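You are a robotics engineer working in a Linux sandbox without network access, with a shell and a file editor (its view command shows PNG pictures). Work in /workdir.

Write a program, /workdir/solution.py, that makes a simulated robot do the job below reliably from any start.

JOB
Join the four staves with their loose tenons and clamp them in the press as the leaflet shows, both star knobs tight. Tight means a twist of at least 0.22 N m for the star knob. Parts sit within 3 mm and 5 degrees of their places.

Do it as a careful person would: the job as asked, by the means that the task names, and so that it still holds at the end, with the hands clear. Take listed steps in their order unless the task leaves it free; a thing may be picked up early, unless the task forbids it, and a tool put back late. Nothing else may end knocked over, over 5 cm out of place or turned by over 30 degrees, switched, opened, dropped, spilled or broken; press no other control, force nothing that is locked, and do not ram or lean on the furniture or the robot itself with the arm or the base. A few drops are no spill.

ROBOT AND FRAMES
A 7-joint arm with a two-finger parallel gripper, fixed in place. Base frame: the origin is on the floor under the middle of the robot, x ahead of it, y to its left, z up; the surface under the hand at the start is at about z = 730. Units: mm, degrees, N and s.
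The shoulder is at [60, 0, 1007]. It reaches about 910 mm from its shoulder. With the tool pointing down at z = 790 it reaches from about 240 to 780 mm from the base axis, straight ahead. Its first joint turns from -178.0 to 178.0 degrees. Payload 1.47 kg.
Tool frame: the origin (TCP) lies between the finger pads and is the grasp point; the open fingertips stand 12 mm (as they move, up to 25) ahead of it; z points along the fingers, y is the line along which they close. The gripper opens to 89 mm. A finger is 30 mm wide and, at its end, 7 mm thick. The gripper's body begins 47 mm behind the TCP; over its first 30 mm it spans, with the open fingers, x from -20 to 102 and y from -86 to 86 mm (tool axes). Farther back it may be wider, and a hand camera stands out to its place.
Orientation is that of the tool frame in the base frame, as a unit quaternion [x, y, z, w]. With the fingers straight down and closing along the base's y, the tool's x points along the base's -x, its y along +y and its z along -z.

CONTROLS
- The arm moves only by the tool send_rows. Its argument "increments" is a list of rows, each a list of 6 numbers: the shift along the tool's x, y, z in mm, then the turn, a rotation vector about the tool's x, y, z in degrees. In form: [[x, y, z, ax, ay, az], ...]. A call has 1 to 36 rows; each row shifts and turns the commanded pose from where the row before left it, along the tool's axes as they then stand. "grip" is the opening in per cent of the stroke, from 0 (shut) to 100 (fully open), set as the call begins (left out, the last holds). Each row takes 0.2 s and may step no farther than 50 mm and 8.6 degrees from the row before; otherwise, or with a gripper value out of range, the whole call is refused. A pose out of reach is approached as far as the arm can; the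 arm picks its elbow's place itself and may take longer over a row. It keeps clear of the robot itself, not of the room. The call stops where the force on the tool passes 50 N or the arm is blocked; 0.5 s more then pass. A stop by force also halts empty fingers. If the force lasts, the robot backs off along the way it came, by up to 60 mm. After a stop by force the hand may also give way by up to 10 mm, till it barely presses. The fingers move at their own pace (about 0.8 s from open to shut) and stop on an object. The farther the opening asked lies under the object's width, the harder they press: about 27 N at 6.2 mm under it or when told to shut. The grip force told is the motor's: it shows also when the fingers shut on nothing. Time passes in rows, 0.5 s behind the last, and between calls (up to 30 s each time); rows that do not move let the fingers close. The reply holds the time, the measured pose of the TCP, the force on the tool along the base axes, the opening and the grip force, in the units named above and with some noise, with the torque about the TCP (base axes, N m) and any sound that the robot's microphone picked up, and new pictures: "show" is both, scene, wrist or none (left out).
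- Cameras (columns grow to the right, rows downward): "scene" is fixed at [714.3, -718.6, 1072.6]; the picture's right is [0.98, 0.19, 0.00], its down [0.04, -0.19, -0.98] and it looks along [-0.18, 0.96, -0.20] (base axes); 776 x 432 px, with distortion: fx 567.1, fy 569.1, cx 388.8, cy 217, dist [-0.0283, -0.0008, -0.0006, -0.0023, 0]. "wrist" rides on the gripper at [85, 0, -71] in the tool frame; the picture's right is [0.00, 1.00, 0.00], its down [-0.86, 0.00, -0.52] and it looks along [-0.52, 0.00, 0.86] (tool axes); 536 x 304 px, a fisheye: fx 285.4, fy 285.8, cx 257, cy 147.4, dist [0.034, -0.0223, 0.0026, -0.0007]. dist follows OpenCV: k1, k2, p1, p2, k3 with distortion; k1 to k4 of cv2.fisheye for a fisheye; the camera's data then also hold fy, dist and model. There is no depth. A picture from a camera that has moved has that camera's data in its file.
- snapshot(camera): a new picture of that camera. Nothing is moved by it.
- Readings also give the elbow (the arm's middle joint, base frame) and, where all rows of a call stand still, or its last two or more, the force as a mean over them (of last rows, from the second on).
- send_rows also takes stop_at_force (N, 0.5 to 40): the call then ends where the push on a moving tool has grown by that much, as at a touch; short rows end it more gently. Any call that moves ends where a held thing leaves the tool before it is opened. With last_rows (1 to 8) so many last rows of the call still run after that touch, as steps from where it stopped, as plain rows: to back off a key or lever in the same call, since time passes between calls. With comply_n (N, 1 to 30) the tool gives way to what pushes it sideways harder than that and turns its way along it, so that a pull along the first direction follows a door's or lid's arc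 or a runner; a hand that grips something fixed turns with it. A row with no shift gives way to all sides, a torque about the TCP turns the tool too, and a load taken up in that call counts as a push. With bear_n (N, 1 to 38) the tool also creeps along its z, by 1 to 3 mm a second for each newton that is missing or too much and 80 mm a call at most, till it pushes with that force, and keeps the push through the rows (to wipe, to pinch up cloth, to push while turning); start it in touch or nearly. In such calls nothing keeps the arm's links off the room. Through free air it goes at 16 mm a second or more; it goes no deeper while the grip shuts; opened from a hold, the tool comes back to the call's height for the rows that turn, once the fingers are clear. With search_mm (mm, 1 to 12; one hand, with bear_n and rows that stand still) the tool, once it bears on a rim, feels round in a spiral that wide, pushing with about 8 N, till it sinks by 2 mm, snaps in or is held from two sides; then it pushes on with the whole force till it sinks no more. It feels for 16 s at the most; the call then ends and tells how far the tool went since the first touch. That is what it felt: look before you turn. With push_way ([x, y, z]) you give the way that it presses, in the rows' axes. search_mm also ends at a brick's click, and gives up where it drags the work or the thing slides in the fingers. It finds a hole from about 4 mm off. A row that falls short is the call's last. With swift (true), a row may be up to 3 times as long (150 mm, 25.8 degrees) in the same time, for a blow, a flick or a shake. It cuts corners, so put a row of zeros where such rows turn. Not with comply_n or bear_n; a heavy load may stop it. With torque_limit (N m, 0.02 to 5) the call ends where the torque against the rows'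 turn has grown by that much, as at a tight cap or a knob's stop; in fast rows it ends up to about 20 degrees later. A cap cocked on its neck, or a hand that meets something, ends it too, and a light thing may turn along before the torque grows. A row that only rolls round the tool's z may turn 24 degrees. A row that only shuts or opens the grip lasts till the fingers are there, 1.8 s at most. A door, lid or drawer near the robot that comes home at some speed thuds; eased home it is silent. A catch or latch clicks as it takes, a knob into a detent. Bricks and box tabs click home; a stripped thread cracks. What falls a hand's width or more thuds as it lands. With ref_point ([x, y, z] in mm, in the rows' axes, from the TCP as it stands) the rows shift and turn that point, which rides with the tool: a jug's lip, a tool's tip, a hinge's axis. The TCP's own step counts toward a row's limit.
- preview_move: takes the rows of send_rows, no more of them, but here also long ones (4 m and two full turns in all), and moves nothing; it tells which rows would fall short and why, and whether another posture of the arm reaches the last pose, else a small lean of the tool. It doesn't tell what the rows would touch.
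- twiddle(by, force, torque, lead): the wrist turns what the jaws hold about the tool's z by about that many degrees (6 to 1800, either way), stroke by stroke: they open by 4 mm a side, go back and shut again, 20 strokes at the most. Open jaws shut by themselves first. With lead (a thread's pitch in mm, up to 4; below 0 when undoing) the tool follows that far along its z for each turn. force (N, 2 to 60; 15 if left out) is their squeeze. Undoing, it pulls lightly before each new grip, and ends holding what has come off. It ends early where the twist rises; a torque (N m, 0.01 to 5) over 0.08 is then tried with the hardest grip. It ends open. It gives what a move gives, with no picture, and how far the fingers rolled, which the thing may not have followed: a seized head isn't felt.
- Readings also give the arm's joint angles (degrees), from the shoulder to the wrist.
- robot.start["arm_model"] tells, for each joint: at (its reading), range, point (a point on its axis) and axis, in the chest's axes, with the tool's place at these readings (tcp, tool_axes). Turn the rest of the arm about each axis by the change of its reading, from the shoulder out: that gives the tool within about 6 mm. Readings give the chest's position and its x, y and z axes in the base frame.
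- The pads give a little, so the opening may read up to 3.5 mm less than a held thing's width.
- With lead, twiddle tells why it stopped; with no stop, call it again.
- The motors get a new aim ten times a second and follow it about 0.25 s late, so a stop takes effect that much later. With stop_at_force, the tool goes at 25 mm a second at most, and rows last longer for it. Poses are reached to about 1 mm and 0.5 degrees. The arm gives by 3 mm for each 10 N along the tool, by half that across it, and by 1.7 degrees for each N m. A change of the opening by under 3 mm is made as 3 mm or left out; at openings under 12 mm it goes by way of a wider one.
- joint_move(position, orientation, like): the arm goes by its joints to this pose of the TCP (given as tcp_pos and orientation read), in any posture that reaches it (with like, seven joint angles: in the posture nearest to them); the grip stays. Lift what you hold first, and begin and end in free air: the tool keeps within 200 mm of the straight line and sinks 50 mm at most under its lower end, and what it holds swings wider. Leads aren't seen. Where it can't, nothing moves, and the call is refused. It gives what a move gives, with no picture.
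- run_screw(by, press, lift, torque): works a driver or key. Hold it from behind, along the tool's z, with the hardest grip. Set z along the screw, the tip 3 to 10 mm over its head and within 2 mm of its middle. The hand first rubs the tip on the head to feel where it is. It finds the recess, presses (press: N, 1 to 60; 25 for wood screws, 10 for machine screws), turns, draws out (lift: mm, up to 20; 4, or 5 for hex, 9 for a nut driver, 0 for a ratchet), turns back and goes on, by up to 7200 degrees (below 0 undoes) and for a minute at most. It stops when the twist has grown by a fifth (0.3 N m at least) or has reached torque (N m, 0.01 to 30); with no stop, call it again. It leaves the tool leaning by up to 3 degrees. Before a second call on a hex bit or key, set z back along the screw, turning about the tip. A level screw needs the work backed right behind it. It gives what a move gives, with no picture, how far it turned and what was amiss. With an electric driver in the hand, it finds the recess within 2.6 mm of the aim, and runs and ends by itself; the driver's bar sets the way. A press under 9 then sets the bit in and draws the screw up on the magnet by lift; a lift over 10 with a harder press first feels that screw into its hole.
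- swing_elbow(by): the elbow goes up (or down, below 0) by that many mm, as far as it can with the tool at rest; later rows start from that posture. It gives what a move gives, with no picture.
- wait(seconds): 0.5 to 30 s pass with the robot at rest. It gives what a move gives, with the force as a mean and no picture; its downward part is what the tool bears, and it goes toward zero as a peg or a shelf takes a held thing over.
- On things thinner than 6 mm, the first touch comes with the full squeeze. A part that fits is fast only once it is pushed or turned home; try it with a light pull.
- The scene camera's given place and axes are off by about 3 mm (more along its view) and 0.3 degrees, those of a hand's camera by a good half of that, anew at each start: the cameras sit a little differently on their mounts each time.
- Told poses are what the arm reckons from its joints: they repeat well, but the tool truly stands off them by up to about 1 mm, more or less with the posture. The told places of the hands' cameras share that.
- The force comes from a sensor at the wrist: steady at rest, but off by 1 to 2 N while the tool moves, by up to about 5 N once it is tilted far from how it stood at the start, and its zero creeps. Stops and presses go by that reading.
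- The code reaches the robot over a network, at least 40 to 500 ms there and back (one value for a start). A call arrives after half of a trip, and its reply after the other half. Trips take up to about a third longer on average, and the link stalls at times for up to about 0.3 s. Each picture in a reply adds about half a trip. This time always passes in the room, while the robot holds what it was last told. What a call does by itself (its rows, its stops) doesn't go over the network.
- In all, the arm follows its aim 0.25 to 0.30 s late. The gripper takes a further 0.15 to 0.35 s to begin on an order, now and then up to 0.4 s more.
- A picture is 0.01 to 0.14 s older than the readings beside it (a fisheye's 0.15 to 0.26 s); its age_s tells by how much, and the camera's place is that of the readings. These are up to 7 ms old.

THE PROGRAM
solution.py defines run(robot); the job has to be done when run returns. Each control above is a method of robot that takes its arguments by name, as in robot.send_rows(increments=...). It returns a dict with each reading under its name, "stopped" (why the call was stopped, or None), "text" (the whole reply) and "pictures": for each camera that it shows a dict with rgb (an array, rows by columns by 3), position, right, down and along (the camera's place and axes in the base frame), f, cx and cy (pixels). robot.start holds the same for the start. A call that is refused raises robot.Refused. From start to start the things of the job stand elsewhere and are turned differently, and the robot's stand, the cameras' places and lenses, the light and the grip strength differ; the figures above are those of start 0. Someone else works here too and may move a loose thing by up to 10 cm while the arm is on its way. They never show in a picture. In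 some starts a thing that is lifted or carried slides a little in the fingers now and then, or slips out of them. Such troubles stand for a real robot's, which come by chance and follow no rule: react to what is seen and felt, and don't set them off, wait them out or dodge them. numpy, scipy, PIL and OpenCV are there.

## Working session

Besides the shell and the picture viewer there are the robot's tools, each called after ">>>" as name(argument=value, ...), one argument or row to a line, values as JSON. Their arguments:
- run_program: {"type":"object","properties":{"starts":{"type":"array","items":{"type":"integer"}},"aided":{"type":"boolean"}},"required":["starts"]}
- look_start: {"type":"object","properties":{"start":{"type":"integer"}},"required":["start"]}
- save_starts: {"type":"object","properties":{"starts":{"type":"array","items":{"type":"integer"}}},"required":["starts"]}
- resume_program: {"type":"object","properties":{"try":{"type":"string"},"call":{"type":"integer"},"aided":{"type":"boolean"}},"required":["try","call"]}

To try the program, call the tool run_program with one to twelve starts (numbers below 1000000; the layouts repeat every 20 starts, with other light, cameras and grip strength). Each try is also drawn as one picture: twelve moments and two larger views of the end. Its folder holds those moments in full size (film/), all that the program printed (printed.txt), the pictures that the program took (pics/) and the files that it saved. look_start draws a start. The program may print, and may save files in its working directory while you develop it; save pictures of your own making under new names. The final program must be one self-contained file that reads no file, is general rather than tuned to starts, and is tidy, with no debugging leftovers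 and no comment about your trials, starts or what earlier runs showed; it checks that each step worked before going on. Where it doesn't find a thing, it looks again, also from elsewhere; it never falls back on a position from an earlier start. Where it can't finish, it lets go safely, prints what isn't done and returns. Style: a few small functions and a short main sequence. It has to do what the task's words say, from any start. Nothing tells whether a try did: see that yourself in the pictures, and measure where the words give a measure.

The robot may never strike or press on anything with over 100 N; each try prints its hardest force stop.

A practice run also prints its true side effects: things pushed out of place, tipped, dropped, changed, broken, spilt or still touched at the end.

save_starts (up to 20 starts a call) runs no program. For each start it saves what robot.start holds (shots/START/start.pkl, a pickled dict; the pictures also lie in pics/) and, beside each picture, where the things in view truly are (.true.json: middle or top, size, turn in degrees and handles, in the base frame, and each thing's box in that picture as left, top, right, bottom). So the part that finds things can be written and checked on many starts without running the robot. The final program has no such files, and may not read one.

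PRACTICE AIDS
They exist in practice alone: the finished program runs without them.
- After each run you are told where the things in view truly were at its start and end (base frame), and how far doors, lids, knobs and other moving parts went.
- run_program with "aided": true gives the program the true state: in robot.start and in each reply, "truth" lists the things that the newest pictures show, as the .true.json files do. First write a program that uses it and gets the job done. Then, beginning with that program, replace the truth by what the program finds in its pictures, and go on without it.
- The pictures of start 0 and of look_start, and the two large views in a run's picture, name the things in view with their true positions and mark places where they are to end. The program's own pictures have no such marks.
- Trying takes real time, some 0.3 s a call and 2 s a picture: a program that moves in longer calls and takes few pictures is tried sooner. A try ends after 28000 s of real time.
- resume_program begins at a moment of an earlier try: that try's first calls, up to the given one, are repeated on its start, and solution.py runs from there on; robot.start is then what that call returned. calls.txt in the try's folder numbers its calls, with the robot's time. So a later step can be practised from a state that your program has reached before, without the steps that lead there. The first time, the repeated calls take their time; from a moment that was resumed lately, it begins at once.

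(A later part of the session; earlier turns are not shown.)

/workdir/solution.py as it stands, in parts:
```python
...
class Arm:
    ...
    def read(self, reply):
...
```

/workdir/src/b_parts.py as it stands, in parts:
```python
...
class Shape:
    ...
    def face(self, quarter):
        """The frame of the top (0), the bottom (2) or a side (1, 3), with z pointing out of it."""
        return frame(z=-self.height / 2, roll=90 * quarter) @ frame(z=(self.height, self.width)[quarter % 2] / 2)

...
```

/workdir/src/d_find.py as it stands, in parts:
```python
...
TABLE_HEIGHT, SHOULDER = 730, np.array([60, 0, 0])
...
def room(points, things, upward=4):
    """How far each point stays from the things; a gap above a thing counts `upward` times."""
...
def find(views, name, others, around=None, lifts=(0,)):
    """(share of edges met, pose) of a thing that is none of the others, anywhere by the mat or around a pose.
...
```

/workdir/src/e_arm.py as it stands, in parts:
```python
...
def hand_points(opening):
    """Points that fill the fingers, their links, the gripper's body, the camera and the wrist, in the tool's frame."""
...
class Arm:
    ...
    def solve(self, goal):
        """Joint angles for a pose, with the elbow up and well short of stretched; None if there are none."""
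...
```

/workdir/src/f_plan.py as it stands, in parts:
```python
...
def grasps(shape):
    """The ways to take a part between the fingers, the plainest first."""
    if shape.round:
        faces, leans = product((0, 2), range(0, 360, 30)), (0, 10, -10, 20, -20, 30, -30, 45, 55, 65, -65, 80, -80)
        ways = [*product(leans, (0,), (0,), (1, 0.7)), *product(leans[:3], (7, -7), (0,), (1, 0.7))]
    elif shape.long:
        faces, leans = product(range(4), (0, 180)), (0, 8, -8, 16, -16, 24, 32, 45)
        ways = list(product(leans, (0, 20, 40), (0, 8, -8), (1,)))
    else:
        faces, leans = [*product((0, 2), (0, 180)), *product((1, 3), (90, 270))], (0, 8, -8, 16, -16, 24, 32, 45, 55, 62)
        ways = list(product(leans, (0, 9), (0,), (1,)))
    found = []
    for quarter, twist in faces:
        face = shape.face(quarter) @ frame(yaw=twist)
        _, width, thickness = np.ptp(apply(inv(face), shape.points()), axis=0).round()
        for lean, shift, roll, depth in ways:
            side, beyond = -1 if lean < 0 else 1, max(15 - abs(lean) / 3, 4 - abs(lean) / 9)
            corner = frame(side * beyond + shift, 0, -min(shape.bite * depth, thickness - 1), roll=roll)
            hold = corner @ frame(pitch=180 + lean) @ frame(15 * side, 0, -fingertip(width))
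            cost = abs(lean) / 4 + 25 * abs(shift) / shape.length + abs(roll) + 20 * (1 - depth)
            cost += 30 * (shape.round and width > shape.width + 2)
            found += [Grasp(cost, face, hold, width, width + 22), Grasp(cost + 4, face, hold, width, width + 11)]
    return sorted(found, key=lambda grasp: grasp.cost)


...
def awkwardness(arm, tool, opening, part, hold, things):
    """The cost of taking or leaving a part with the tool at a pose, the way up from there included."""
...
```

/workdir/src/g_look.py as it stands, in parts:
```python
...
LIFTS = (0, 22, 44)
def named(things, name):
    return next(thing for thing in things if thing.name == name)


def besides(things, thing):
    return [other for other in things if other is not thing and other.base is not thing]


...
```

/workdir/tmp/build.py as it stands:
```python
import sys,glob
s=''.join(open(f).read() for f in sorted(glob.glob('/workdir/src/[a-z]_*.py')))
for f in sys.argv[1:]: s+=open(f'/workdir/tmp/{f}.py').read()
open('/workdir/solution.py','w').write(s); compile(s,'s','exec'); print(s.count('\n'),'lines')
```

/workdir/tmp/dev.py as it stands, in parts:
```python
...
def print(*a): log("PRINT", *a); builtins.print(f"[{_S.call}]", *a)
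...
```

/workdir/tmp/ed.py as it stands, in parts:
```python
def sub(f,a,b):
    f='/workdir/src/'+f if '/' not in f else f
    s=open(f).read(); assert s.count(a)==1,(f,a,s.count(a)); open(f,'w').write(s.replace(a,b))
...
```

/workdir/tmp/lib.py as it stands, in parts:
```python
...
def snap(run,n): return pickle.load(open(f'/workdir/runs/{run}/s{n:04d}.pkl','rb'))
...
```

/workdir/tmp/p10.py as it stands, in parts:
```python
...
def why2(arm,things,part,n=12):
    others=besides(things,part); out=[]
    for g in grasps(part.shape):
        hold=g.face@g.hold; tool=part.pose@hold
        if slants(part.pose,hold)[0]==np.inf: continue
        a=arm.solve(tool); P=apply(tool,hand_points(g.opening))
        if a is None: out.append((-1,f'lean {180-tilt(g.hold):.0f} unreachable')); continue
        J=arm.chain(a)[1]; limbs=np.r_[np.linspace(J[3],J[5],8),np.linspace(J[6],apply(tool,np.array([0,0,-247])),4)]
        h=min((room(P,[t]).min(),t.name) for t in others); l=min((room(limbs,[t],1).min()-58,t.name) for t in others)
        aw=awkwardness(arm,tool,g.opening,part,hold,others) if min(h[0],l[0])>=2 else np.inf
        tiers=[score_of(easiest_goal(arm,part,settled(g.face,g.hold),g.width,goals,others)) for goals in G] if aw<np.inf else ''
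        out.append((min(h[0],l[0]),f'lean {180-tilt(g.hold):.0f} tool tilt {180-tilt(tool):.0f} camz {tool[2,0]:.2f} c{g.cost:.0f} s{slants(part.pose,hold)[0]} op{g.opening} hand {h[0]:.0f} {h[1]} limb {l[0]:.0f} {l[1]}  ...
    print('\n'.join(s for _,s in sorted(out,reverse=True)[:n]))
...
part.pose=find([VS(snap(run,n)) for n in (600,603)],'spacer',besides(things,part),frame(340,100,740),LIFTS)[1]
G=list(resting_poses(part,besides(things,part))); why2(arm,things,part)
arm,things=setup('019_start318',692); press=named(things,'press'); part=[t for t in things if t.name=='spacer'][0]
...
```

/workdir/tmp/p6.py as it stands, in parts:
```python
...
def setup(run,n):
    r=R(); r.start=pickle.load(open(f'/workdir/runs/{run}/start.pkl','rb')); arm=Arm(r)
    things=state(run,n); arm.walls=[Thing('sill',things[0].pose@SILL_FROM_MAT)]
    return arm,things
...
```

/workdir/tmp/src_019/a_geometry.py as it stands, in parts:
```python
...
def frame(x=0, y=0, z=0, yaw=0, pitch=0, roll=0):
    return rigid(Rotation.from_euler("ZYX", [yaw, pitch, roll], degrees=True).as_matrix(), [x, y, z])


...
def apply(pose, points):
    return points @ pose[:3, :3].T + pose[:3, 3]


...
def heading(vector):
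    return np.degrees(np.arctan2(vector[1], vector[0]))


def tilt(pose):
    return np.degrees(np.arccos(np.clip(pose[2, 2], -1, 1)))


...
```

```bash
cd /workdir/tmp; sed -i 's/out.append((min(h\[0\],l\[0\]),f/out.append((min(h[0],l[0])-(180-tilt(tool))\/100-g.cost\/1000,f/' p10.py; sed -i 's/why2(arm,things,part)$/print(apply(inv(named(things,"press").pose),part.pose[:3,3]),part.pose[:3,:3]); why2(arm,things,part,24)/' p10.py; python p10.py 2>&1 | tail -40
```

```text
[-59.28 -59.76 -30.01] [[-0.    0.19  0.98]
 [ 0.    0.98 -0.19]
 [-1.   -0.   -0.  ]]
lean 80 tool tilt 10 camz 0.17 c20 s0.0 op46.0 hand 0 beech limb 33 bar aw inf 
lean 80 tool tilt 10 camz -0.17 c20 s0.0 op46.0 hand 0 press limb 33 bar aw inf 
lean 80 tool tilt 10 camz 0.17 c24 s0.0 op35.0 hand 0 beech limb 33 bar aw inf 
lean 80 tool tilt 10 camz -0.17 c24 s0.0 op35.0 hand 0 press limb 33 bar aw inf 
lean 80 tool tilt 10 camz 0.17 c26 s0.0 op46.0 hand 0 beech limb 35 bar aw inf 
lean 80 tool tilt 10 camz -0.17 c26 s0.0 op46.0 hand 0 press limb 35 bar aw inf 
lean 80 tool tilt 10 camz 0.17 c30 s0.0 op35.0 hand 0 beech limb 35 bar aw inf 
lean 80 tool tilt 10 camz -0.17 c30 s0.0 op35.0 hand 0 press limb 35 bar aw inf 
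lean 65 tool tilt 25 camz -0.42 c16 s0.0 op46.0 hand 0 mat limb 75 bar aw inf 
lean 65 tool tilt 25 camz 0.42 c16 s0.0 op46.0 hand 0 mat limb 75 bar aw inf 
lean 65 tool tilt 25 camz -0.42 c20 s0.0 op35.0 hand 0 mat limb 75 bar aw inf 
lean 65 tool tilt 25 camz 0.42 c20 s0.0 op35.0 hand 0 mat limb 75 bar aw inf 
lean 65 tool tilt 25 camz -0.42 c22 s0.0 op46.0 hand 0 mat limb 77 bar aw inf 
lean 65 tool tilt 25 camz 0.42 c22 s0.0 op46.0 hand 0 mat limb 77 bar aw inf 
lean 65 tool tilt 25 camz -0.42 c26 s0.0 op35.0 hand 0 mat limb 77 bar aw inf 
lean 65 tool tilt 25 camz 0.42 c26 s0.0 op35.0 hand 0 mat limb 77 bar aw inf 
lean 80 tool tilt 31 camz -0.15 c20 s20.0 op46.0 hand 0 mat limb 52 bar aw inf 
lean 80 tool tilt 31 camz 0.15 c20 s20.0 op46.0 hand 0 cherry limb 52 bar aw inf 
lean 80 tool tilt 31 camz 0.15 c20 s20.0 op46.0 hand 0 cherry limb 18 bar aw inf 
lean 80 tool tilt 31 camz -0.15 c20 s20.0 op46.0 hand 0 mat limb 18 bar aw inf 
lean 80 tool tilt 31 camz -0.15 c24 s20.0 op35.0 hand 0 mat limb 52 bar aw inf 
lean 80 tool tilt 31 camz 0.15 c24 s20.0 op35.0 hand 0 cherry limb 52 bar aw inf 
lean 80 tool tilt 31 camz 0.15 c24 s20.0 op35.0 hand 0 cherry limb 18 bar aw inf 
lean 80 tool tilt 31 camz -0.15 c24 s20.0 op35.0 hand 0 mat limb 18 bar aw inf 
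[832.22  79.32 752.  ] [702.89 130.5  757.49]
lean 80 tool tilt 31 camz 0.15 c20 s20.0 op46.0 hand 0 mat limb 90 block aw inf 
lean 80 tool tilt 31 camz -0.15 c20 s20.0 op46.0 hand 0 mat limb 90 block aw inf 
lean 80 tool tilt 31 camz 0.15 c20 s20.0 op46.0 hand 0 block limb 68 bar aw inf 
lean 80 tool tilt 31 camz -0.15 c20 s20.0 op46.0 hand 0 block limb 68 bar aw inf 
lean 80 tool tilt 31 camz 0.15 c24 s20.0 op35.0 hand 0 mat limb 90 block aw inf 
```

```bash
cd /workdir/tmp; python - <<'E'
from ed import *
sub('f_plan',"""*product(leans[:3], (7, -7), (0,), (1, 0.7))]""","""*product(leans[:3], (7, -7), (0,), (1, 0.7)),
                *product(leans[-2:], (0,), (12, -12), (1,))]""")
E
cat ed.py; grep -n "12, -12" ../src/f_plan.py; python p8.py 2>&1 | tail -20
```

```text
def sub(f,a,b):
    f='/workdir/src/'+f if '/' not in f else f
    s=open(f).read(); assert s.count(a)==1,(f,a,s.count(a)); open(f,'w').write(s.replace(a,b))
def func(f,name,new):
    import re
    f='/workdir/src/'+f; s=open(f).read()
    m=re.search(r'^def '+name+r'\(.*?(?=^\S|\Z)',s[:],re.S|re.M); 
    i=m.start(); j=re.compile(r'^\S',re.M).search(s,s.index('\n',i)+1); j=j.start() if j else len(s)
    open(f,'w').write(s[:i]+(new.strip('\n')+('\n\n\n' if j<len(s) else '\n') if new else '')+s[j:])
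0.8183742482185377 [386.37 101.55 751.92] 89.9999999852085
0.8505364517582017 [394.97  99.97 751.92] 90.00000019671893
0.34600911476017215 [792.36 148.01 741.92] 89.99999996111718
  STUCK
  move beech tier 0 lean 0 w18.0 c4 b0 [ 346.49 -489.8   777.23] 3.7s
  move walnut tier 1 lean 45 w42.0 c11 b0 [455.   271.93 853.23] 1.2s
  move walnut tier 0 lean 45 w18.0 c11 b0 [455.   270.42 781.23] 4.6s
  direct 0.0
  direct 11.25Traceback (most recent call last):
  File "<stdin>", line 2, in <module>
  File "/workdir/tmp/ed.py", line 3, in sub
    s=open(f).read(); assert s.count(a)==1,(f,a,s.count(a)); open(f,'w').write(s.replace(a,b))
      ~~~~^^^
FileNotFoundError: [Errno 2] No such file or directory: '/workdir/src/f_plan'
```

```bash
cd /workdir/tmp; python - <<'E'
from ed import *
sub('f_plan.py',"""*product(leans[:3], (7, -7), (0,), (1, 0.7))]""","""*product(leans[:3], (7, -7), (0,), (1, 0.7)),
                *product(leans[-2:], (0,), (12, -12), (1,))]""")
E
python p8.py 2>&1 | tail -20
```

```text
0.8183742482185377 [386.37 101.55 751.92] 89.9999999852085
0.8505364517582017 [394.97  99.97 751.92] 90.00000019671893
0.34600911476017215 [792.36 148.01 741.92] 89.99999996111718
  STUCK
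  move beech tier 0 lean 0 w18.0 c4 b0 [ 346.49 -489.8   777.23] 3.5s
  move walnut tier 1 lean 45 w42.0 c11 b0 [455.   271.93 853.23] 1.3s
  move walnut tier 0 lean 45 w18.0 c11 b0 [455.   270.42 781.23] 4.3s
  direct 0.0
  direct 11.25
```

```bash
cd /workdir/tmp; cat > p11.py <<'E'
from p8 import *
run='019_start305'; arm,things=setup(run,590); part=[t for t in things if t.name=='spacer' and not t.base][0]
part.pose=find([VS(snap(run,n)) for n in (600,603)],'spacer',besides(things,part),frame(340,100,740),LIFTS)[1]
others=besides(things,part); print(heading(named(things,'press').pose[:,0]))
for g in grasps(part.shape):
    hold=g.face@g.hold; tool=part.pose@hold
    if 180-tilt(tool)>20 or g.opening>40: continue
    a=arm.solve(tool); P=apply(tool,hand_points(g.opening))
    h=min((room(P,[t]).min(),t.name) for t in others)
    print(f'c{g.cost:.0f} camdir {heading(tool[:,0]):.0f} camz {tool[2,0]:.2f}',tool[:3,3],None if a is None else a.round(),h, norm((P-SHOULDER)[:,:2],axis=1).min(), awkwardness(arm,tool,g.opening,part,hold,others))
E
python p11.py
```

```text
-89.48862890746173
c24 camdir 169 camz 0.17 [406.31  97.72 768.79] [  14.    8.    0.  144.    7.   37. -161.] (np.float64(0.0), 'bar') 267.8850808361794 inf
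c24 camdir -11 camz -0.17 [406.31  97.72 768.79] [ 14.   8.   0. 144.   7.  37.  19.] (np.float64(0.0), 'bar') 315.0731706602399 inf
c24 camdir -11 camz 0.17 [373.81 104.17 768.79] [ 16.  -3.   0. 164. -24.  11.  51.] (np.float64(0.0), 'beech') 230.68890611112482 inf
c24 camdir 169 camz -0.17 [373.81 104.17 768.79] [  16.   -3.    0.  164.  -24.   11. -129.] (np.float64(0.0), 'press') 218.9470149603246 inf
c30 camdir 169 camz 0.17 [408.52  97.28 768.79] [  14.    8.    0.  143.    7.   38. -161.] (np.float64(0.0), 'bar') 269.77815272835704 inf
c30 camdir -11 camz -0.17 [408.52  97.28 768.79] [ 14.   9.   0. 143.   7.  38.  19.] (np.float64(0.0), 'bar') 317.1737115298705 inf
c30 camdir -11 camz 0.17 [371.6  104.61 768.79] [ 17.  -3.   0. 164. -25.  11.  52.] (np.float64(0.0), 'beech') 228.7601493767879 inf
c30 camdir 169 camz -0.17 [371.6  104.61 768.79] [  17.   -3.    0.  164.  -25.   11. -128.] (np.float64(0.0), 'press') 217.2689490305549 inf
c36 camdir 157 camz 0.17 [405.13  93.91 768.79] [  13.    7.    0.  145.   10.   36. -152.] (np.float64(0.0), 'bar') 275.38750775530565 inf
c36 camdir -179 camz 0.17 [406.68 101.69 768.79] [  15.    9.    0.  143.    4.   38. -169.] (np.float64(0.0), 'bar') 264.50095195814106 inf
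c36 camdir 1 camz -0.17 [406.68 101.69 768.79] [ 15.   9.   0. 143.   4.  38.  11.] (np.float64(0.0), 'bar') 317.1075849084884 inf
c36 camdir -23 camz -0.17 [405.13  93.91 768.79] [ 13.   7.   0. 145.  10.  36.  28.] (np.float64(0.0), 'bar') 306.54959112277885 inf
c36 camdir -23 camz 0.17 [374.99 107.98 768.79] [ 18.  -2.   0. 162. -28.  14.  68.] (np.float64(0.0), 'beech') 237.96123129978696 inf
c36 camdir 1 camz 0.17 [373.45 100.2  768.79] [ 16.  -3.   0. 165. -17.   9.  32.] (np.float64(0.0), 'beech') 230.997917304591 inf
c36 camdir -179 camz -0.17 [373.45 100.2  768.79] [  16.   -3.    0.  165.  -17.    9. -148.] (np.float64(0.7103290575532668), 'press') 206.34554090885987 inf
c36 camdir 157 camz -0.17 [374.99 107.98 768.79] [  18.   -2.    0.  162.  -28.   14. -112.] (np.float64(0.0), 'press') 237.96123129978696 inf
```

```bash
cd /workdir; python tmp/build.py dev; python -c "import ast;ast.parse(open('solution.py').read())"; rm -rf tmp/src_021; cp -r src tmp/src_021; cd tmp; (for p in stave bar spacer; do nice -n 19 python p9.py $p 30; done > mc1.txt 2>&1 &)
```

```text
1280 lines
```

>>> run_program(
  starts=[401,402,404,405,406,407,408,409,410,412,413,419],
  aided=true,
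)

```text
start 401: the program ran to its end; ended at 1344 s after 754 calls; force stops 0; side effects: none; picture: runs/021_start401/film.png
truly, at the start (base frame, mm): walnut stave middle [467.0, 426.0, 761.0], turned -93.0 degrees; loose tenon middle [466.0, -205.0, 760.0], turned -90.0 degrees; loose tenon middle [466.0, -255.0, 760.0], turned -90.0 degrees; maple stave middle [223.0, 341.0, 747.0], turned 90.0 degrees; loose tenon middle [466.0, -305.0, 760.0], turned -90.0 degrees; loose tenon middle [514.0, -205.0, 760.0], turned -90.0 degrees; cherry stave middle [545.0, 409.0, 758.0], turned 97.0 degrees; loose tenon middle [514.0, -255.0, 760.0], turned -90.0 degrees; loose tenon middle [514.0, -305.0, 760.0], turned -90.0 degrees; beech stave middle [354.0, 442.0, 759.0], turned 135.0 degrees; clamp bar middle [291.0, 121.0, 751.0], turned 90.0 degrees; nylon spacer middle [304.0, -147.0, 745.0], turned 39.0 degrees; nylon spacer middle [662.0, -66.0, 735.0], turned 155.0 degrees; star knob middle [563.0, -371.0, 752.0], turned -100.0 degrees; star knob middle [318.0, -243.0, 752.0], turned 26.0 degrees; panel press middle [455.0, 40.0, 854.0], turned -90.0 degrees
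truly, at the end (base frame, mm): walnut stave middle [455.0, 40.0, 791.0], turned 90.0 degrees; maple stave middle [454.0, 40.0, 829.0], turned 90.0 degrees; cherry stave middle [454.0, 41.0, 864.0], turned 89.0 degrees; beech stave middle [455.0, 41.0, 901.0], turned 89.0 degrees; clamp bar middle [455.0, 40.0, 931.0], turned 90.0 degrees; nylon spacer middle [454.0, -98.0, 947.0], turned -21.0 degrees; nylon spacer middle [455.0, 179.0, 947.0], turned 83.0 degrees; star knob middle [563.0, -371.0, 752.0], turned -100.0 degrees; star knob middle [275.0, -189.0, 752.0], turned 52.0 degrees; tenon block middle [490.0, -255.0, 749.0], turned -90.0 degrees; panel press middle [455.0, 40.0, 854.0], turned -90.0 degrees; striped board parts board middle [405.0, 40.0, 735.0], turned -90.0 degrees
[377] the beech slipped out of the fingers
[394] the beech slipped out of the fingers
[543] the knob slipped out of the fingers
[556] the fingers did not close on the knob properly
[571] the fingers did not close on the knob properly
[592] the fingers did not close on the knob properly
[613] the fingers did not close on the knob properly
[715] the knob is not where it was seen
[735] the fingers did not close on the knob properly
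[751] the fingers did not close on the knob properly
[754] not done: assemble knob
[754] not done: assemble knob
[754] not done: run_down knob
[754] not done: tighten knob
[754] not done: tighten knob
[754] not done: tighten knob
[754] not done: tighten knob

start 402: the program ran to its end; ended at 1246 s after 681 calls; force stops 0; side effects: none; picture: runs/021_start402/film.png
truly, at the start (base frame, mm): walnut stave middle [244.0, 520.0, 761.0], turned -45.0 degrees; loose tenon middle [651.0, 149.0, 760.0], turned -45.0 degrees; loose tenon middle [687.0, 114.0, 760.0], turned -45.0 degrees; maple stave middle [97.0, 409.0, 757.0], turned -27.0 degrees; loose tenon middle [722.0, 78.0, 760.0], turned -45.0 degrees; loose tenon middle [685.0, 183.0, 760.0], turned -45.0 degrees; cherry stave middle [297.0, 573.0, 758.0], turned -45.0 degrees; loose tenon middle [721.0, 148.0, 760.0], turned -45.0 degrees; loose tenon middle [756.0, 112.0, 760.0], turned -45.0 degrees; beech stave middle [169.0, 510.0, 759.0], turned 127.0 degrees; clamp bar middle [361.0, 205.0, 751.0], turned -45.0 degrees; nylon spacer middle [629.0, 315.0, 745.0], turned -167.0 degrees; nylon spacer middle [688.0, -4.0, 745.0], turned -45.0 degrees; star knob middle [800.0, 48.0, 752.0], turned -103.0 degrees; star knob middle [631.0, -116.0, 752.0], turned 83.0 degrees; panel press middle [470.0, 315.0, 854.0], turned -45.0 degrees
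truly, at the end (base frame, mm): walnut stave middle [470.0, 314.0, 791.0], turned -45.0 degrees; maple stave middle [470.0, 314.0, 829.0], turned -45.0 degrees; cherry stave middle [470.0, 314.0, 864.0], turned -45.0 degrees; beech stave middle [469.0, 314.0, 901.0], turned -45.0 degrees; clamp bar middle [470.0, 314.0, 931.0], turned -45.0 degrees; nylon spacer middle [373.0, 411.0, 947.0], turned 118.0 degrees; nylon spacer middle [567.0, 217.0, 947.0], turned -89.0 degrees; star knob middle [373.0, 412.0, 963.0], turned 37.0 degrees; star knob middle [568.0, 217.0, 963.0], turned -44.0 degrees; panel press middle [470.0, 314.0, 854.0], turned -45.0 degrees; tenon block middle [704.0, 131.0, 749.0], turned -45.0 degrees; striped board parts board middle [435.0, 279.0, 735.0], turned -45.0 degrees

start 404: the program ran to its end; ended at 1254 s after 697 calls; force stops 0; side effects: none; picture: runs/021_start404/film.png
truly, at the start (base frame, mm): walnut stave middle [279.0, 555.0, 761.0], turned -45.0 degrees; loose tenon middle [687.0, 185.0, 760.0], turned -45.0 degrees; loose tenon middle [722.0, 149.0, 760.0], turned -45.0 degrees; maple stave middle [130.0, 447.0, 757.0], turned 121.0 degrees; loose tenon middle [757.0, 114.0, 760.0], turned -45.0 degrees; loose tenon middle [721.0, 218.0, 760.0], turned -45.0 degrees; cherry stave middle [332.0, 608.0, 758.0], turned -45.0 degrees; loose tenon middle [756.0, 183.0, 760.0], turned -45.0 degrees; loose tenon middle [791.0, 148.0, 760.0], turned -45.0 degrees; beech stave middle [197.0, 531.0, 759.0], turned -31.0 degrees; clamp bar middle [396.0, 240.0, 751.0], turned -45.0 degrees; nylon spacer middle [542.0, 49.0, 745.0], turned 35.0 degrees; nylon spacer middle [721.0, -18.0, 745.0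], turned -66.0 degrees; star knob middle [734.0, 49.0, 752.0], turned 7.0 degrees; star knob middle [402.0, 136.0, 742.0], turned -157.0 degrees; striped board parts board middle [470.0, 315.0, 735.0], turned -45.0 degrees
truly, at the end (base frame, mm): walnut stave middle [505.0, 350.0, 791.0], turned -45.0 degrees; maple stave middle [505.0, 349.0, 829.0], turned -45.0 degrees; cherry stave middle [504.0, 349.0, 864.0], turned -45.0 degrees; beech stave middle [504.0, 350.0, 901.0], turned -45.0 degrees; clamp bar middle [505.0, 350.0, 931.0], turned -45.0 degrees; nylon spacer middle [407.0, 447.0, 947.0], turned -16.0 degrees; nylon spacer middle [603.0, 252.0, 947.0], turned -108.0 degrees; star knob middle [603.0, 252.0, 963.0], turned -171.0 degrees; star knob middle [408.0, 447.0, 963.0], turned -86.0 degrees; panel press middle [505.0, 350.0, 854.0], turned -45.0 degrees; tenon block middle [739.0, 166.0, 749.0], turned -45.0 degrees; striped board parts board middle [470.0, 315.0, 735.0], turned -45.0 degrees

start 405: the program ran to its end; ended at 1657 s after 784 calls; force stops 0; side effects: none; picture: runs/021_start405/film.png
truly, at the start (base frame, mm): walnut stave middle [552.0, 370.0, 761.0], turned 88.0 degrees; loose tenon middle [466.0, -205.0, 760.0], turned -90.0 degrees; loose tenon middle [466.0, -255.0, 760.0], turned -90.0 degrees; maple stave middle [249.0, 371.0, 757.0], turned -83.0 degrees; loose tenon middle [466.0, -305.0, 760.0], turned -90.0 degrees; loose tenon middle [514.0, -205.0, 760.0], turned -90.0 degrees; cherry stave middle [423.0, 408.0, 758.0], turned -78.0 degrees; loose tenon middle [514.0, -255.0, 760.0], turned -90.0 degrees; loose tenon middle [514.0, -305.0, 760.0], turned -90.0 degrees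; beech stave middle [365.0, 345.0, 759.0], turned -90.0 degrees; clamp bar middle [293.0, -8.0, 751.0], turned 102.0 degrees; nylon spacer middle [417.0, -279.0, 745.0], turned -161.0 degrees; nylon spacer middle [676.0, -286.0, 735.0], turned -124.0 degrees; star knob middle [322.0, -361.0, 752.0], turned -67.0 degrees; star knob middle [268.0, -219.0, 752.0], turned 117.0 degrees; panel press middle [455.0, 40.0, 854.0], turned -90.0 degrees
truly, at the end (base frame, mm): walnut stave middle [455.0, 40.0, 791.0], turned -90.0 degrees; maple stave middle [455.0, 40.0, 829.0], turned -90.0 degrees; cherry stave middle [454.0, 41.0, 864.0], turned -90.0 degrees; beech stave middle [454.0, 40.0, 901.0], turned -90.0 degrees; clamp bar middle [456.0, 40.0, 931.0], turned 90.0 degrees; nylon spacer middle [455.0, 178.0, 947.0], turned 157.0 degrees; nylon spacer middle [454.0, -97.0, 947.0], turned 172.0 degrees; star knob middle [454.0, -98.0, 963.0], turned 140.0 degrees; star knob middle [455.0, 178.0, 963.0], turned 108.0 degrees; panel press middle [455.0, 40.0, 854.0], turned -90.0 degrees; tenon block middle [490.0, -255.0, 749.0], turned -90.0 degrees; striped board parts board middle [405.0, 40.0, 735.0], turned -90.0 degrees
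[306] the tenon slipped out of the fingers
[416] the fingers were held up over the bar
[537] the knob found no way in

start 406: the program ran to its end; ended at 1178 s after 678 calls; force stops 0; side effects: none; picture: runs/021_start406/film.png
truly, at the start (base frame, mm): walnut stave middle [490.0, 245.0, 761.0], turned -90.0 degrees; loose tenon middle [516.0, -305.0, 760.0], turned -90.0 degrees; loose tenon middle [516.0, -355.0, 760.0], turned -90.0 degrees; maple stave middle [308.0, 259.0, 757.0], turned 103.0 degrees; loose tenon middle [516.0, -405.0, 760.0], turned -90.0 degrees; loose tenon middle [564.0, -305.0, 760.0], turned -90.0 degrees; cherry stave middle [555.0, 301.0, 758.0], turned 84.0 degrees; loose tenon middle [564.0, -355.0, 760.0], turned -90.0 degrees; loose tenon middle [564.0, -405.0, 760.0], turned -90.0 degrees; beech stave middle [415.0, 245.0, 759.0], turned -90.0 degrees; clamp bar middle [350.0, -60.0, 751.0], turned -90.0 degrees; nylon spacer middle [275.0, -159.0, 735.0], turned -102.0 degrees; nylon spacer middle [708.0, -344.0, 735.0], turned 31.0 degrees; star knob middle [395.0, -263.0, 752.0], turned -179.0 degrees; star knob middle [428.0, -348.0, 752.0], turned -55.0 degrees; panel press middle [505.0, -60.0, 854.0], turned -90.0 degrees
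truly, at the end (base frame, mm): walnut stave middle [504.0, -59.0, 791.0], turned -90.0 degrees; maple stave middle [505.0, -59.0, 829.0], turned 90.0 degrees; cherry stave middle [504.0, -58.0, 864.0], turned -90.0 degrees; beech stave middle [504.0, -58.0, 901.0], turned -90.0 degrees; clamp bar middle [505.0, -59.0, 931.0], turned -90.0 degrees; nylon spacer middle [505.0, 79.0, 947.0], turned -157.0 degrees; nylon spacer middle [505.0, -197.0, 947.0], turned -30.0 degrees; star knob middle [505.0, 78.0, 963.0], turned -38.0 degrees; star knob middle [505.0, -198.0, 963.0], turned 150.0 degrees; panel press middle [505.0, -60.0, 854.0], turned -90.0 degrees; tenon block middle [540.0, -355.0, 749.0], turned -90.0 degrees; striped board parts board middle [455.0, -60.0, 735.0], turned -90.0 degrees

start 407: the program ran to its end; ended at 1424 s after 729 calls; force stops 0; side effects: none; picture: runs/021_start407/film.png
truly, at the start (base frame, mm): walnut stave middle [256.0, 236.0, 761.0], turned 91.0 degrees; loose tenon middle [466.0, -105.0, 760.0], turned -90.0 degrees; loose tenon middle [466.0, -155.0, 760.0], turned -90.0 degrees; maple stave middle [308.0, 456.0, 757.0], turned 97.0 degrees; loose tenon middle [466.0, -205.0, 760.0], turned -90.0 degrees; loose tenon middle [514.0, -105.0, 760.0], turned -90.0 degrees; cherry stave middle [533.0, 451.0, 758.0], turned -94.0 degrees; loose tenon middle [514.0, -155.0, 760.0], turned -90.0 degrees; loose tenon middle [514.0, -205.0, 760.0], turned -90.0 degrees; beech stave middle [401.0, 520.0, 759.0], turned 116.0 degrees; clamp bar middle [315.0, 86.0, 751.0], turned 95.0 degrees; nylon spacer middle [404.0, -130.0, 745.0], turned 116.0 degrees; nylon spacer middle [687.0, 15.0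, 735.0], turned 111.0 degrees; star knob middle [333.0, -217.0, 752.0], turned 39.0 degrees; star knob middle [226.0, -85.0, 744.0], turned 89.0 degrees
truly, at the end (base frame, mm): walnut stave middle [454.0, 141.0, 791.0], turned 90.0 degrees; maple stave middle [454.0, 141.0, 829.0], turned 90.0 degrees; cherry stave middle [453.0, 141.0, 864.0], turned 90.0 degrees; beech stave middle [454.0, 141.0, 901.0], turned 90.0 degrees; clamp bar middle [454.0, 141.0, 931.0], turned 90.0 degrees; nylon spacer middle [454.0, 2.0, 947.0], turned 47.0 degrees; nylon spacer middle [454.0, 278.0, 947.0], turned 20.0 degrees; star knob middle [455.0, 2.0, 963.0], turned -79.0 degrees; star knob middle [455.0, 278.0, 963.0], turned -48.0 degrees; panel press middle [455.0, 140.0, 854.0], turned -90.0 degrees; tenon block middle [490.0, -155.0, 749.0], turned -90.0 degrees; striped board parts board middle [405.0, 140.0, 735.0], turned -90.0 degrees

start 408: the program ran to its end; ended at 1343 s after 681 calls; force stops 0; side effects: none; picture: runs/021_start408/film.png
truly, at the start (base frame, mm): walnut stave middle [244.0, 520.0, 761.0], turned -45.0 degrees; loose tenon middle [651.0, 149.0, 760.0], turned -45.0 degrees; loose tenon middle [687.0, 114.0, 760.0], turned -45.0 degrees; maple stave middle [138.0, 414.0, 757.0], turned -45.0 degrees; loose tenon middle [722.0, 78.0, 760.0], turned -45.0 degrees; loose tenon middle [685.0, 183.0, 760.0], turned -45.0 degrees; cherry stave middle [224.0, 614.0, 758.0], turned -51.0 degrees; loose tenon middle [721.0, 148.0, 760.0], turned -45.0 degrees; loose tenon middle [756.0, 112.0, 760.0], turned -45.0 degrees; beech stave middle [207.0, 456.0, 759.0], turned -33.0 degrees; clamp bar middle [361.0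, 205.0, 751.0], turned -45.0 degrees; nylon spacer middle [627.0, 374.0, 735.0], turned 2.0 degrees; nylon spacer middle [665.0, -78.0, 745.0], turned 153.0 degrees; star knob middle [571.0, 122.0, 752.0], turned -106.0 degrees; star knob middle [566.0, 25.0, 752.0], turned 72.0 degrees; panel press middle [470.0, 315.0, 854.0], turned -45.0 degrees
truly, at the end (base frame, mm): walnut stave middle [470.0, 315.0, 791.0], turned -45.0 degrees; maple stave middle [470.0, 314.0, 829.0], turned -45.0 degrees; cherry stave middle [470.0, 315.0, 864.0], turned 135.0 degrees; beech stave middle [470.0, 315.0, 901.0], turned -45.0 degrees; clamp bar middle [470.0, 315.0, 931.0], turned -45.0 degrees; nylon spacer middle [373.0, 412.0, 947.0], turned -76.0 degrees; nylon spacer middle [567.0, 217.0, 947.0], turned 116.0 degrees; star knob middle [373.0, 413.0, 963.0], turned 55.0 degrees; star knob middle [568.0, 217.0, 963.0], turned -52.0 degrees; panel press middle [470.0, 315.0, 854.0], turned -45.0 degrees; tenon block middle [704.0, 131.0, 749.0], turned -45.0 degrees; striped board parts board middle [435.0, 279.0, 735.0], turned -45.0 degrees

start 409: the program ran to its end; ended at 521 s after 344 calls; force stops 0; side effects: none; picture: runs/021_start409/film.png
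truly, at the start (base frame, mm): walnut stave middle [438.0, 576.0, 761.0], turned -43.0 degrees; loose tenon middle [687.0, 185.0, 760.0], turned -45.0 degrees; loose tenon middle [722.0, 149.0, 760.0], turned -45.0 degrees; maple stave middle [173.0, 449.0, 757.0], turned -45.0 degrees; loose tenon middle [757.0, 114.0, 760.0], turned -45.0 degrees; loose tenon middle [721.0, 218.0, 760.0], turned -45.0 degrees; cherry stave middle [325.0, 561.0, 758.0], turned 164.0 degrees; loose tenon middle [756.0, 183.0, 760.0], turned -45.0 degrees; loose tenon middle [791.0, 148.0, 760.0], turned -45.0 degrees; beech stave middle [205.0, 361.0, 759.0], turned 138.0 degrees; clamp bar middle [396.0, 240.0, 751.0], turned -45.0 degrees; nylon spacer middle [653.0, 73.0, 745.0], turned -42.0 degrees; nylon spacer middle [659.0, -31.0, 745.0], turned -104.0 degrees; star knob middle [311.0, 249.0, 752.0], turned 126.0 degrees; star knob middle [750.0, 33.0, 752.0], turned 39.0 degrees; striped board parts board middle [470.0, 315.0, 735.0], turned -45.0 degrees
truly, at the end (base frame, mm): walnut stave middle [438.0, 576.0, 761.0], turned -43.0 degrees; loose tenon middle [687.0, 185.0, 760.0], turned -45.0 degrees; loose tenon middle [722.0, 149.0, 760.0], turned -45.0 degrees; maple stave middle [173.0, 449.0, 757.0], turned -45.0 degrees; loose tenon middle [757.0, 114.0, 760.0], turned -45.0 degrees; loose tenon middle [721.0, 218.0, 760.0], turned -45.0 degrees; cherry stave middle [325.0, 561.0, 758.0], turned 164.0 degrees; loose tenon middle [756.0, 183.0, 760.0], turned -45.0 degrees; loose tenon middle [791.0, 148.0, 760.0], turned -45.0 degrees; beech stave middle [205.0, 361.0, 759.0], turned 138.0 degrees; clamp bar middle [396.0, 240.0, 751.0], turned -45.0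 degrees; nylon spacer middle [653.0, 73.0, 745.0], turned -42.0 degrees; nylon spacer middle [659.0, -31.0, 745.0], turned -104.0 degrees; star knob middle [311.0, 249.0, 752.0], turned 126.0 degrees; star knob middle [750.0, 33.0, 752.0], turned 39.0 degrees; panel press middle [506.0, 350.0, 854.0], turned -45.0 degrees
[43] the press is not where it was seen
[86] the press is not where it was seen
[129] the press is not where it was seen
[172] the press is not where it was seen
[215] the press is not where it was seen
[258] the press is not where it was seen
[301] the press is not where it was seen
[344] the press is not where it was seen
[344] not done: survey
[344] not done: assemble walnut
[344] not done: assemble tenon
[344] not done: assemble tenon
[344] not done: assemble maple
[344] not done: assemble tenon
[344] not done: assemble tenon
[344] not done: assemble cherry
[344] not done: assemble tenon
[344] not done: assemble tenon
[344] not done: assemble beech
[344] not done: draw_near
[344] not done: assemble bar
[344] not done: assemble spacer
[344] not done: assemble spacer
[344] not done: assemble knob
[344] not done: assemble knob
[344] not done: run_down knob
[344] not done: tighten knob
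[344] not done: tighten knob
[344] not done: tighten knob
[344] not done: tighten knob

start 410: the program ran to its end; ended at 1332 s after 737 calls; force stops 0; side effects: none; picture: runs/021_start410/film.png
truly, at the start (base frame, mm): walnut stave middle [455.0, 224.0, 761.0], turned -90.0 degrees; loose tenon middle [516.0, -405.0, 760.0], turned -90.0 degrees; loose tenon middle [516.0, -455.0, 760.0], turned -90.0 degrees; maple stave middle [608.0, 20.0, 757.0], turned -93.0 degrees; loose tenon middle [516.0, -505.0, 760.0], turned -90.0 degrees; loose tenon middle [564.0, -405.0, 760.0], turned -90.0 degrees; cherry stave middle [565.0, 145.0, 758.0], turned -90.0 degrees; loose tenon middle [564.0, -455.0, 760.0], turned -90.0 degrees; loose tenon middle [564.0, -505.0, 760.0], turned -90.0 degrees; beech stave middle [415.0, 145.0, 759.0], turned -90.0 degrees; clamp bar middle [350.0, -160.0, 751.0], turned -90.0 degrees; nylon spacer middle [283.0, -257.0, 741.0], turned -136.0 degrees; nylon spacer middle [393.0, -522.0, 745.0], turned -162.0 degrees; star knob middle [338.0, -476.0, 752.0], turned 35.0 degrees; star knob middle [684.0, -491.0, 741.0], turned 57.0 degrees; striped board leaflet middle [748.0, 82.0, 863.0], turned -89.0 degrees
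truly, at the end (base frame, mm): walnut stave middle [504.0, -160.0, 791.0], turned -90.0 degrees; maple stave middle [504.0, -159.0, 829.0], turned 90.0 degrees; cherry stave middle [504.0, -159.0, 864.0], turned -90.0 degrees; beech stave middle [504.0, -158.0, 901.0], turned -90.0 degrees; clamp bar middle [505.0, -160.0, 931.0], turned -90.0 degrees; nylon spacer middle [504.0, -22.0, 947.0], turned -168.0 degrees; nylon spacer middle [505.0, -297.0, 947.0], turned 165.0 degrees; star knob middle [505.0, -298.0, 963.0], turned -113.0 degrees; star knob middle [505.0, -22.0, 963.0], turned 63.0 degrees; panel press middle [505.0, -160.0, 854.0], turned -90.0 degrees; tenon block middle [540.0, -455.0, 749.0], turned -90.0 degrees; striped board parts board middle [455.0, -160.0, 735.0], turned -90.0 degrees

start 412: the program ran to its end; ended at 1416 s after 706 calls; force stops 0; side effects: none; picture: runs/021_start412/film.png
truly, at the start (base frame, mm): walnut stave middle [490.0, 195.0, 761.0], turned -90.0 degrees; loose tenon middle [516.0, -355.0, 760.0], turned -90.0 degrees; loose tenon middle [516.0, -405.0, 760.0], turned -90.0 degrees; maple stave middle [328.0, 178.0, 757.0], turned -64.0 degrees; loose tenon middle [516.0, -455.0, 760.0], turned -90.0 degrees; loose tenon middle [564.0, -355.0, 760.0], turned -90.0 degrees; cherry stave middle [579.0, 267.0, 758.0], turned 88.0 degrees; loose tenon middle [564.0, -405.0, 760.0], turned -90.0 degrees; loose tenon middle [564.0, -455.0, 760.0], turned -90.0 degrees; beech stave middle [415.0, 195.0, 759.0], turned -90.0 degrees; clamp bar middle [350.0, -110.0, 751.0], turned -90.0 degrees; nylon spacer middle [572.0, -515.0, 745.0], turned 41.0 degrees; nylon spacer middle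 [690.0, -325.0, 735.0], turned 26.0 degrees; star knob middle [292.0, -247.0, 752.0], turned 45.0 degrees; star knob middle [452.0, -399.0, 752.0], turned -46.0 degrees; striped board leaflet middle [747.0, 109.0, 863.0], turned -90.0 degrees
truly, at the end (base frame, mm): walnut stave middle [504.0, -110.0, 791.0], turned -90.0 degrees; maple stave middle [504.0, -110.0, 829.0], turned -90.0 degrees; cherry stave middle [504.0, -110.0, 864.0], turned 90.0 degrees; beech stave middle [504.0, -109.0, 901.0], turned -90.0 degrees; clamp bar middle [504.0, -109.0, 931.0], turned -90.0 degrees; nylon spacer middle [504.0, -247.0, 947.0], turned -4.0 degrees; nylon spacer middle [505.0, 28.0, 947.0], turned -39.0 degrees; star knob middle [505.0, 28.0, 963.0], turned 174.0 degrees; star knob middle [505.0, -248.0, 963.0], turned -124.0 degrees; panel press middle [505.0, -110.0, 854.0], turned -90.0 degrees; tenon block middle [540.0, -405.0, 749.0], turned -90.0 degrees; striped board parts board middle [455.0, -110.0, 735.0], turned -90.0 degrees
[170] the maple slipped out of the fingers
[411] the bar slipped out of the fingers

start 413: the program ran to its end; ended at 276 s after 256 calls; force stops 0; side effects: none; picture: runs/021_start413/film.png
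truly, at the start (base frame, mm): walnut stave middle [173.0, 590.0, 761.0], turned -45.0 degrees; loose tenon middle [581.0, 220.0, 760.0], turned -45.0 degrees; loose tenon middle [616.0, 185.0, 760.0], turned -45.0 degrees; maple stave middle [19.0, 477.0, 757.0], turned 141.0 degrees; loose tenon middle [651.0, 149.0, 760.0], turned -45.0 degrees; loose tenon middle [614.0, 254.0, 760.0], turned -45.0 degrees; cherry stave middle [226.0, 643.0, 758.0], turned -45.0 degrees; loose tenon middle [650.0, 218.0, 760.0], turned -45.0 degrees; loose tenon middle [685.0, 183.0, 760.0], turned -45.0 degrees; beech stave middle [120.0, 537.0, 759.0], turned -45.0 degrees; clamp bar middle [290.0, 276.0, 751.0], turned -45.0 degrees; nylon spacer middle [435.0, 148.0, 745.0], turned 180.0 degrees; nylon spacer middle [687.0, 86.0, 745.0], turned 24.0 degrees; star knob middle [244.0, 213.0, 744.0], turned -45.0 degrees; star knob middle [552.0, 24.0, 752.0], turned -131.0 degrees; striped board parts board middle [364.0, 350.0, 735.0], turned -45.0 degrees
truly, at the end (base frame, mm): walnut stave middle [173.0, 590.0, 761.0], turned -45.0 degrees; loose tenon middle [581.0, 220.0, 760.0], turned -45.0 degrees; loose tenon middle [616.0, 185.0, 760.0], turned -45.0 degrees; maple stave middle [19.0, 477.0, 757.0], turned 141.0 degrees; loose tenon middle [651.0, 149.0, 760.0], turned -45.0 degrees; loose tenon middle [614.0, 254.0, 760.0], turned -45.0 degrees; cherry stave middle [226.0, 643.0, 758.0], turned -45.0 degrees; loose tenon middle [650.0, 218.0, 760.0], turned -45.0 degrees; loose tenon middle [685.0, 183.0, 760.0], turned -45.0 degrees; beech stave middle [120.0, 537.0, 759.0], turned -45.0 degrees; clamp bar middle [290.0, 276.0, 751.0], turned -45.0 degrees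; nylon spacer middle [435.0, 148.0, 745.0], turned 180.0 degrees; nylon spacer middle [687.0, 86.0, 745.0], turned 24.0 degrees; star knob middle [244.0, 213.0, 744.0], turned -45.0 degrees; star knob middle [552.0, 24.0, 752.0], turned -131.0 degrees
[32] a place is out of reach
[64] a place is out of reach
[96] a place is out of reach
[128] a place is out of reach
[160] a place is out of reach
[192] a place is out of reach
[224] a place is out of reach
[256] a place is out of reach
[256] not done: survey
[256] not done: assemble walnut
[256] not done: assemble tenon
[256] not done: assemble tenon
[256] not done: assemble maple
[256] not done: assemble tenon
[256] not done: assemble tenon
[256] not done: assemble cherry
[256] not done: assemble tenon
[256] not done: assemble tenon
[256] not done: assemble beech
[256] not done: draw_near
[256] not done: assemble bar
[256] not done: assemble spacer
[256] not done: assemble spacer
[256] not done: assemble knob
[256] not done: assemble knob
[256] not done: run_down knob
[256] not done: tighten knob
[256] not done: tighten knob
[256] not done: tighten knob
[256] not done: tighten knob

start 419: the program ran to its end; ended at 669 s after 303 calls; force stops 0; side effects: none; picture: runs/021_start419/film.png
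truly, at the start (base frame, mm): walnut stave middle [315.0, 520.0, 761.0], turned -45.0 degrees; loose tenon middle [722.0, 149.0, 760.0], turned -45.0 degrees; loose tenon middle [757.0, 114.0, 760.0], turned -45.0 degrees; maple stave middle [144.0, 450.0, 757.0], turned 113.0 degrees; loose tenon middle [793.0, 78.0, 760.0], turned -45.0 degrees; loose tenon middle [756.0, 183.0, 760.0], turned -45.0 degrees; cherry stave middle [318.0, 591.0, 758.0], turned 125.0 degrees; loose tenon middle [791.0, 148.0, 760.0], turned -45.0 degrees; loose tenon middle [827.0, 112.0, 760.0], turned -45.0 degrees; beech stave middle [262.0, 467.0, 759.0], turned -45.0 degrees; clamp bar middle [431.0, 205.0, 751.0], turned -45.0 degrees; nylon spacer middle [894.0, 210.0, 735.0], turned 10.0 degrees; nylon spacer middle [651.0, -123.0, 735.0], turned -175.0 degrees; star knob middle [657.0, 56.0, 752.0], turned 81.0 degrees; star knob middle [774.0, -58.0, 752.0], turned 163.0 degrees; striped board parts board middle [506.0, 279.0, 735.0], turned -45.0 degrees
truly, at the end (base frame, mm): walnut stave middle [315.0, 520.0, 761.0], turned -45.0 degrees; loose tenon middle [722.0, 149.0, 760.0], turned -45.0 degrees; loose tenon middle [757.0, 114.0, 760.0], turned -45.0 degrees; maple stave middle [144.0, 450.0, 757.0], turned 113.0 degrees; loose tenon middle [793.0, 78.0, 760.0], turned -45.0 degrees; loose tenon middle [756.0, 183.0, 760.0], turned -45.0 degrees; cherry stave middle [318.0, 591.0, 758.0], turned 125.0 degrees; loose tenon middle [791.0, 148.0, 760.0], turned -45.0 degrees; beech stave middle [262.0, 467.0, 759.0], turned -45.0 degrees; clamp bar middle [431.0, 205.0, 751.0], turned -45.0 degrees; nylon spacer middle [894.0, 210.0, 735.0], turned 10.0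 degrees; nylon spacer middle [651.0, -123.0, 735.0], turned -175.0 degrees; star knob middle [657.0, 56.0, 752.0], turned 81.0 degrees; star knob middle [774.0, -58.0, 752.0], turned 163.0 degrees; panel press middle [541.0, 315.0, 854.0], turned -45.0 degrees; tenon block middle [774.0, 131.0, 749.0], turned -45.0 degrees
[71] the walnut is nowhere to be seen
[178] the walnut is nowhere to be seen
[252] the walnut is nowhere to be seen
CRASH 303 ValueError('not enough values to unpack (expected 3, got 0)')
```

```bash
cd /workdir; cat tmp/mc1.txt; for s in 409 413 419; do echo == $s; grep -v "^  [0-9]" runs/021_start$s/log.txt | head -14 | cut -c1-230; done; tail -25 runs/021_start419/log.txt | cut -c1-200
```

```text
stave 28 / 30 moves [10 13  3  2]
   23 300 cherry at [ -25. -100.  -42.] tilt 180 yaw 2 moves 6 17s
   27 300 cherry at [ 33. -85. -42.] tilt 180 yaw -5 moves 6 16s
bar 30 / 30 moves [14 16]
spacer 28 / 30 moves [19  9]
   0 318 spacer at [417.  95. -30.] tilt 90 yaw -22 moves 0 4s
   16 311 spacer at [211. -20. -30.] tilt 90 yaw -46 moves 0 7s
== 409
==== survey () @call 0
find: press met 0.62 [503.2 347.2 781.9] y-45.0 t0.0 T- (2.2s)
refit: press met 0.82 [503.8 346.5 781.9] y-45.1 t0.0 moved [ 0.9 -0.1 -0.  -0.1] T[506.0, 350.0, 854.0] y-45.0 t0 d(local)[-0.9  4.  93.1] (0.0s)
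refit: press met 0.21 [503.2 346.3 781.9] y-45.3 t0.0 moved [ 0.6 -0.7  0.  -0.3] T[506.0, 350.0, 854.0] y-45.0 t0 d(local)[-0.6  4.6 93.1] (0.0s)
PRINT the press is not where it was seen
find: press met 0.62 [503.5 346.9 781.9] y-45.1 t0.0 T- (2.6s)
refit: press met 0.79 [503.9 347.  781.9] y-45.0 t0.0 moved [ 0.1  0.3 -0.   0.1] T[506.0, 350.0, 854.0] y-45.0 t0 d(local)[-0.6  3.6 93.1] (0.0s)
refit: press met 0.21 [503.6 346.8 781.9] y-45.2 t0.0 moved [ 0.1 -0.1 -0.  -0.1] T[506.0, 350.0, 854.0] y-45.0 t0 d(local)[-0.6  4.  93.1] (0.0s)
PRINT the press is not where it was seen
find: press met 0.62 [502.4 347.4 782. ] y-45.1 t0.0 T- (2.1s)
refit: press met 0.80 [503.2 346.9 782. ] y-44.9 t0.0 moved [ 0.9  0.2 -0.   0.2] T[506.0, 350.0, 854.0] y-45.0 t0 d(local)[-0.2  4.1 93. ] (0.0s)
refit: press met 0.19 [503.1 346.3 782. ] y-45.5 t0.0 moved [ 1.2 -0.4 -0.  -0.5] T[506.0, 350.0, 854.0] y-45.0 t0 d(local)[-0.6  4.7 93. ] (0.0s)
PRINT the press is not where it was seen
find: press met 0.60 [502.6 347.7 782. ] y-45.0 t0.0 T- (2.2s)
== 413
==== survey () @call 0
28 joint_move EXC it found no way there; nothing moved
29 joint_move EXC it found no way there; nothing moved
30 joint_move EXC it found no way there; nothing moved
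31 joint_move EXC it found no way there; nothing moved
32 joint_move EXC it found no way there; nothing moved
PRINT a place is out of reach
60 joint_move EXC it found no way there; nothing moved
61 joint_move EXC it found no way there; nothing moved
62 joint_move EXC it found no way there; nothing moved
63 joint_move EXC it found no way there; nothing moved
64 joint_move EXC it found no way there; nothing moved
PRINT a place is out of reach
92 joint_move EXC it found no way there; nothing moved
== 419
==== survey () @call 0
find: press met 0.65 [537.2 316.6 781.9] y-44.8 t0.0 T[541.0, 315.0, 854.0] y-45.0 t0 d(local)[ 3.8  1.5 93.1] (2.7s)
refit: press met 0.80 [536.5 316.3 781.9] y-44.9 t0.0 moved [-0.3 -0.7 -0.  -0.1] T[541.0, 315.0, 854.0] y-45.0 t0 d(local)[ 4.1  2.3 93.1] (0.0s)
refit: press met 0.72 [542.9 312.1 781.9] y-44.9 t0.0 moved [ 7.1  0.8 -0.  -0. ] T[541.0, 315.0, 854.0] y-45.0 t0 d(local)[-3.3  0.7 93.1] (0.0s)
calibrate: [-1.91, 1.08, 0.85, -0.33, 0.44, -0.18] [539.9 314.3 781.5] y-44.7 t0.0 T[541.0, 315.0, 854.0] y-45.0 t0 d(local)[ 0.3  1.3 93.5] (0.3s)
refit: mat met 0.64 [503.  280.5 739.5] y-44.8 t0.0 moved [ 3.  -0.2 -0.  -0.1] T- (0.0s)
find: block met 0.72 [772.9 132.  756.5] y-44.7 t0.0 T- (1.9s)
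find: walnut met 0.33 [781.5 212.  781.5] y-44.3 t0.0 T[315.0, 520.0, 761.0] y-45.0 t0 d(local)[-549.  -105.6    0.5] (4.7s)
find: walnut met 0.22 [633.7 384.2 738.5] y-44.6 t90.0 T[315.0, 520.0, 761.0] y-45.0 t0 d(local)[-322.3   22.5  148.1] (8.7s)
find: walnut met 0.21 [803.8 217.7 738.5] y-44.3 t90.0 T[315.0, 520.0, 761.0] y-45.0 t0 d(local)[-561.    22.5  145.7] (13.6s)
find: walnut met 0.22 [635.1 377.4 748.5] y-44.6 t90.0 T[315.0, 520.0, 761.0] y-45.0 t0 d(local)[-328.    12.5  144.4] (7.4s)
find: walnut met 0.20 [787.5 233.8 738.5] y-43.9 t90.0 T[315.0, 520.0, 761.0] y-45.0 t0 d(local)[-538.9   22.5  142.7] (11.9s)
find: walnut met 0.17 [687.2 472.8 745.1] y26.4 t90.3 T[315.0, 520.0, 761.0] y-45.0 t0 d(local)[-312.6  -10.9 -186.9] (7.5s)
PRINT the walnut is nowhere to be seen
find: press met 0.37 [825.5  71.8 782. ] y-44.3 t0.0 T[541.0, 315.0, 854.0] y-45.0 t0 d(local)[-373.4  -24.8   93. ] (6.5s)
Traceback (most recent call last):
  File "solution.py", line 1279, in run
    try: _run0(_Proxy(robot)); log("END")
         ~~~~~^^^^^^^^^^^^^^^
  File "solution.py", line 1202, in run
    while tasks and persevere(arm, things, *tasks[0]):
                    ~~~~~~~~~^^^^^^^^^^^^^^^^^^^^^^^^
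  File "solution.py", line 1273, in persevere
    return _persevere0(arm, things, task, *a)
  File "solution.py", line 1187, in persevere
    task(arm, things, *details)
    ~~~~^^^^^^^^^^^^^^^^^^^^^^^
  File "solution.py", line 897, in survey
    correction = calibrate(arm, things[-1])
  File "solution.py", line 1245, in g
    r = f(*a, **k); s = say(r, *a, **k)
  File "solution.py", line 883, in calibrate
    met, pose, correction = fit(views, press.shape, press.pose, spread, (8, 6, 4, 3, 2, 2, 2))
                            ~~~^^^^^^^^^^^^^^^^^^^^^^^^^^^^^^^^^^^^^^^^^^^^^^^^^^^^^^^^^^^^^^^
  File "solution.py", line 298, in fit
    offset, clarity, answer = (np.concatenate(column) for column in zip(*found))
    ^^^^^^^^^^^^^^^^^^^^^^^
ValueError: not enough values to unpack (expected 3, got 0)
```

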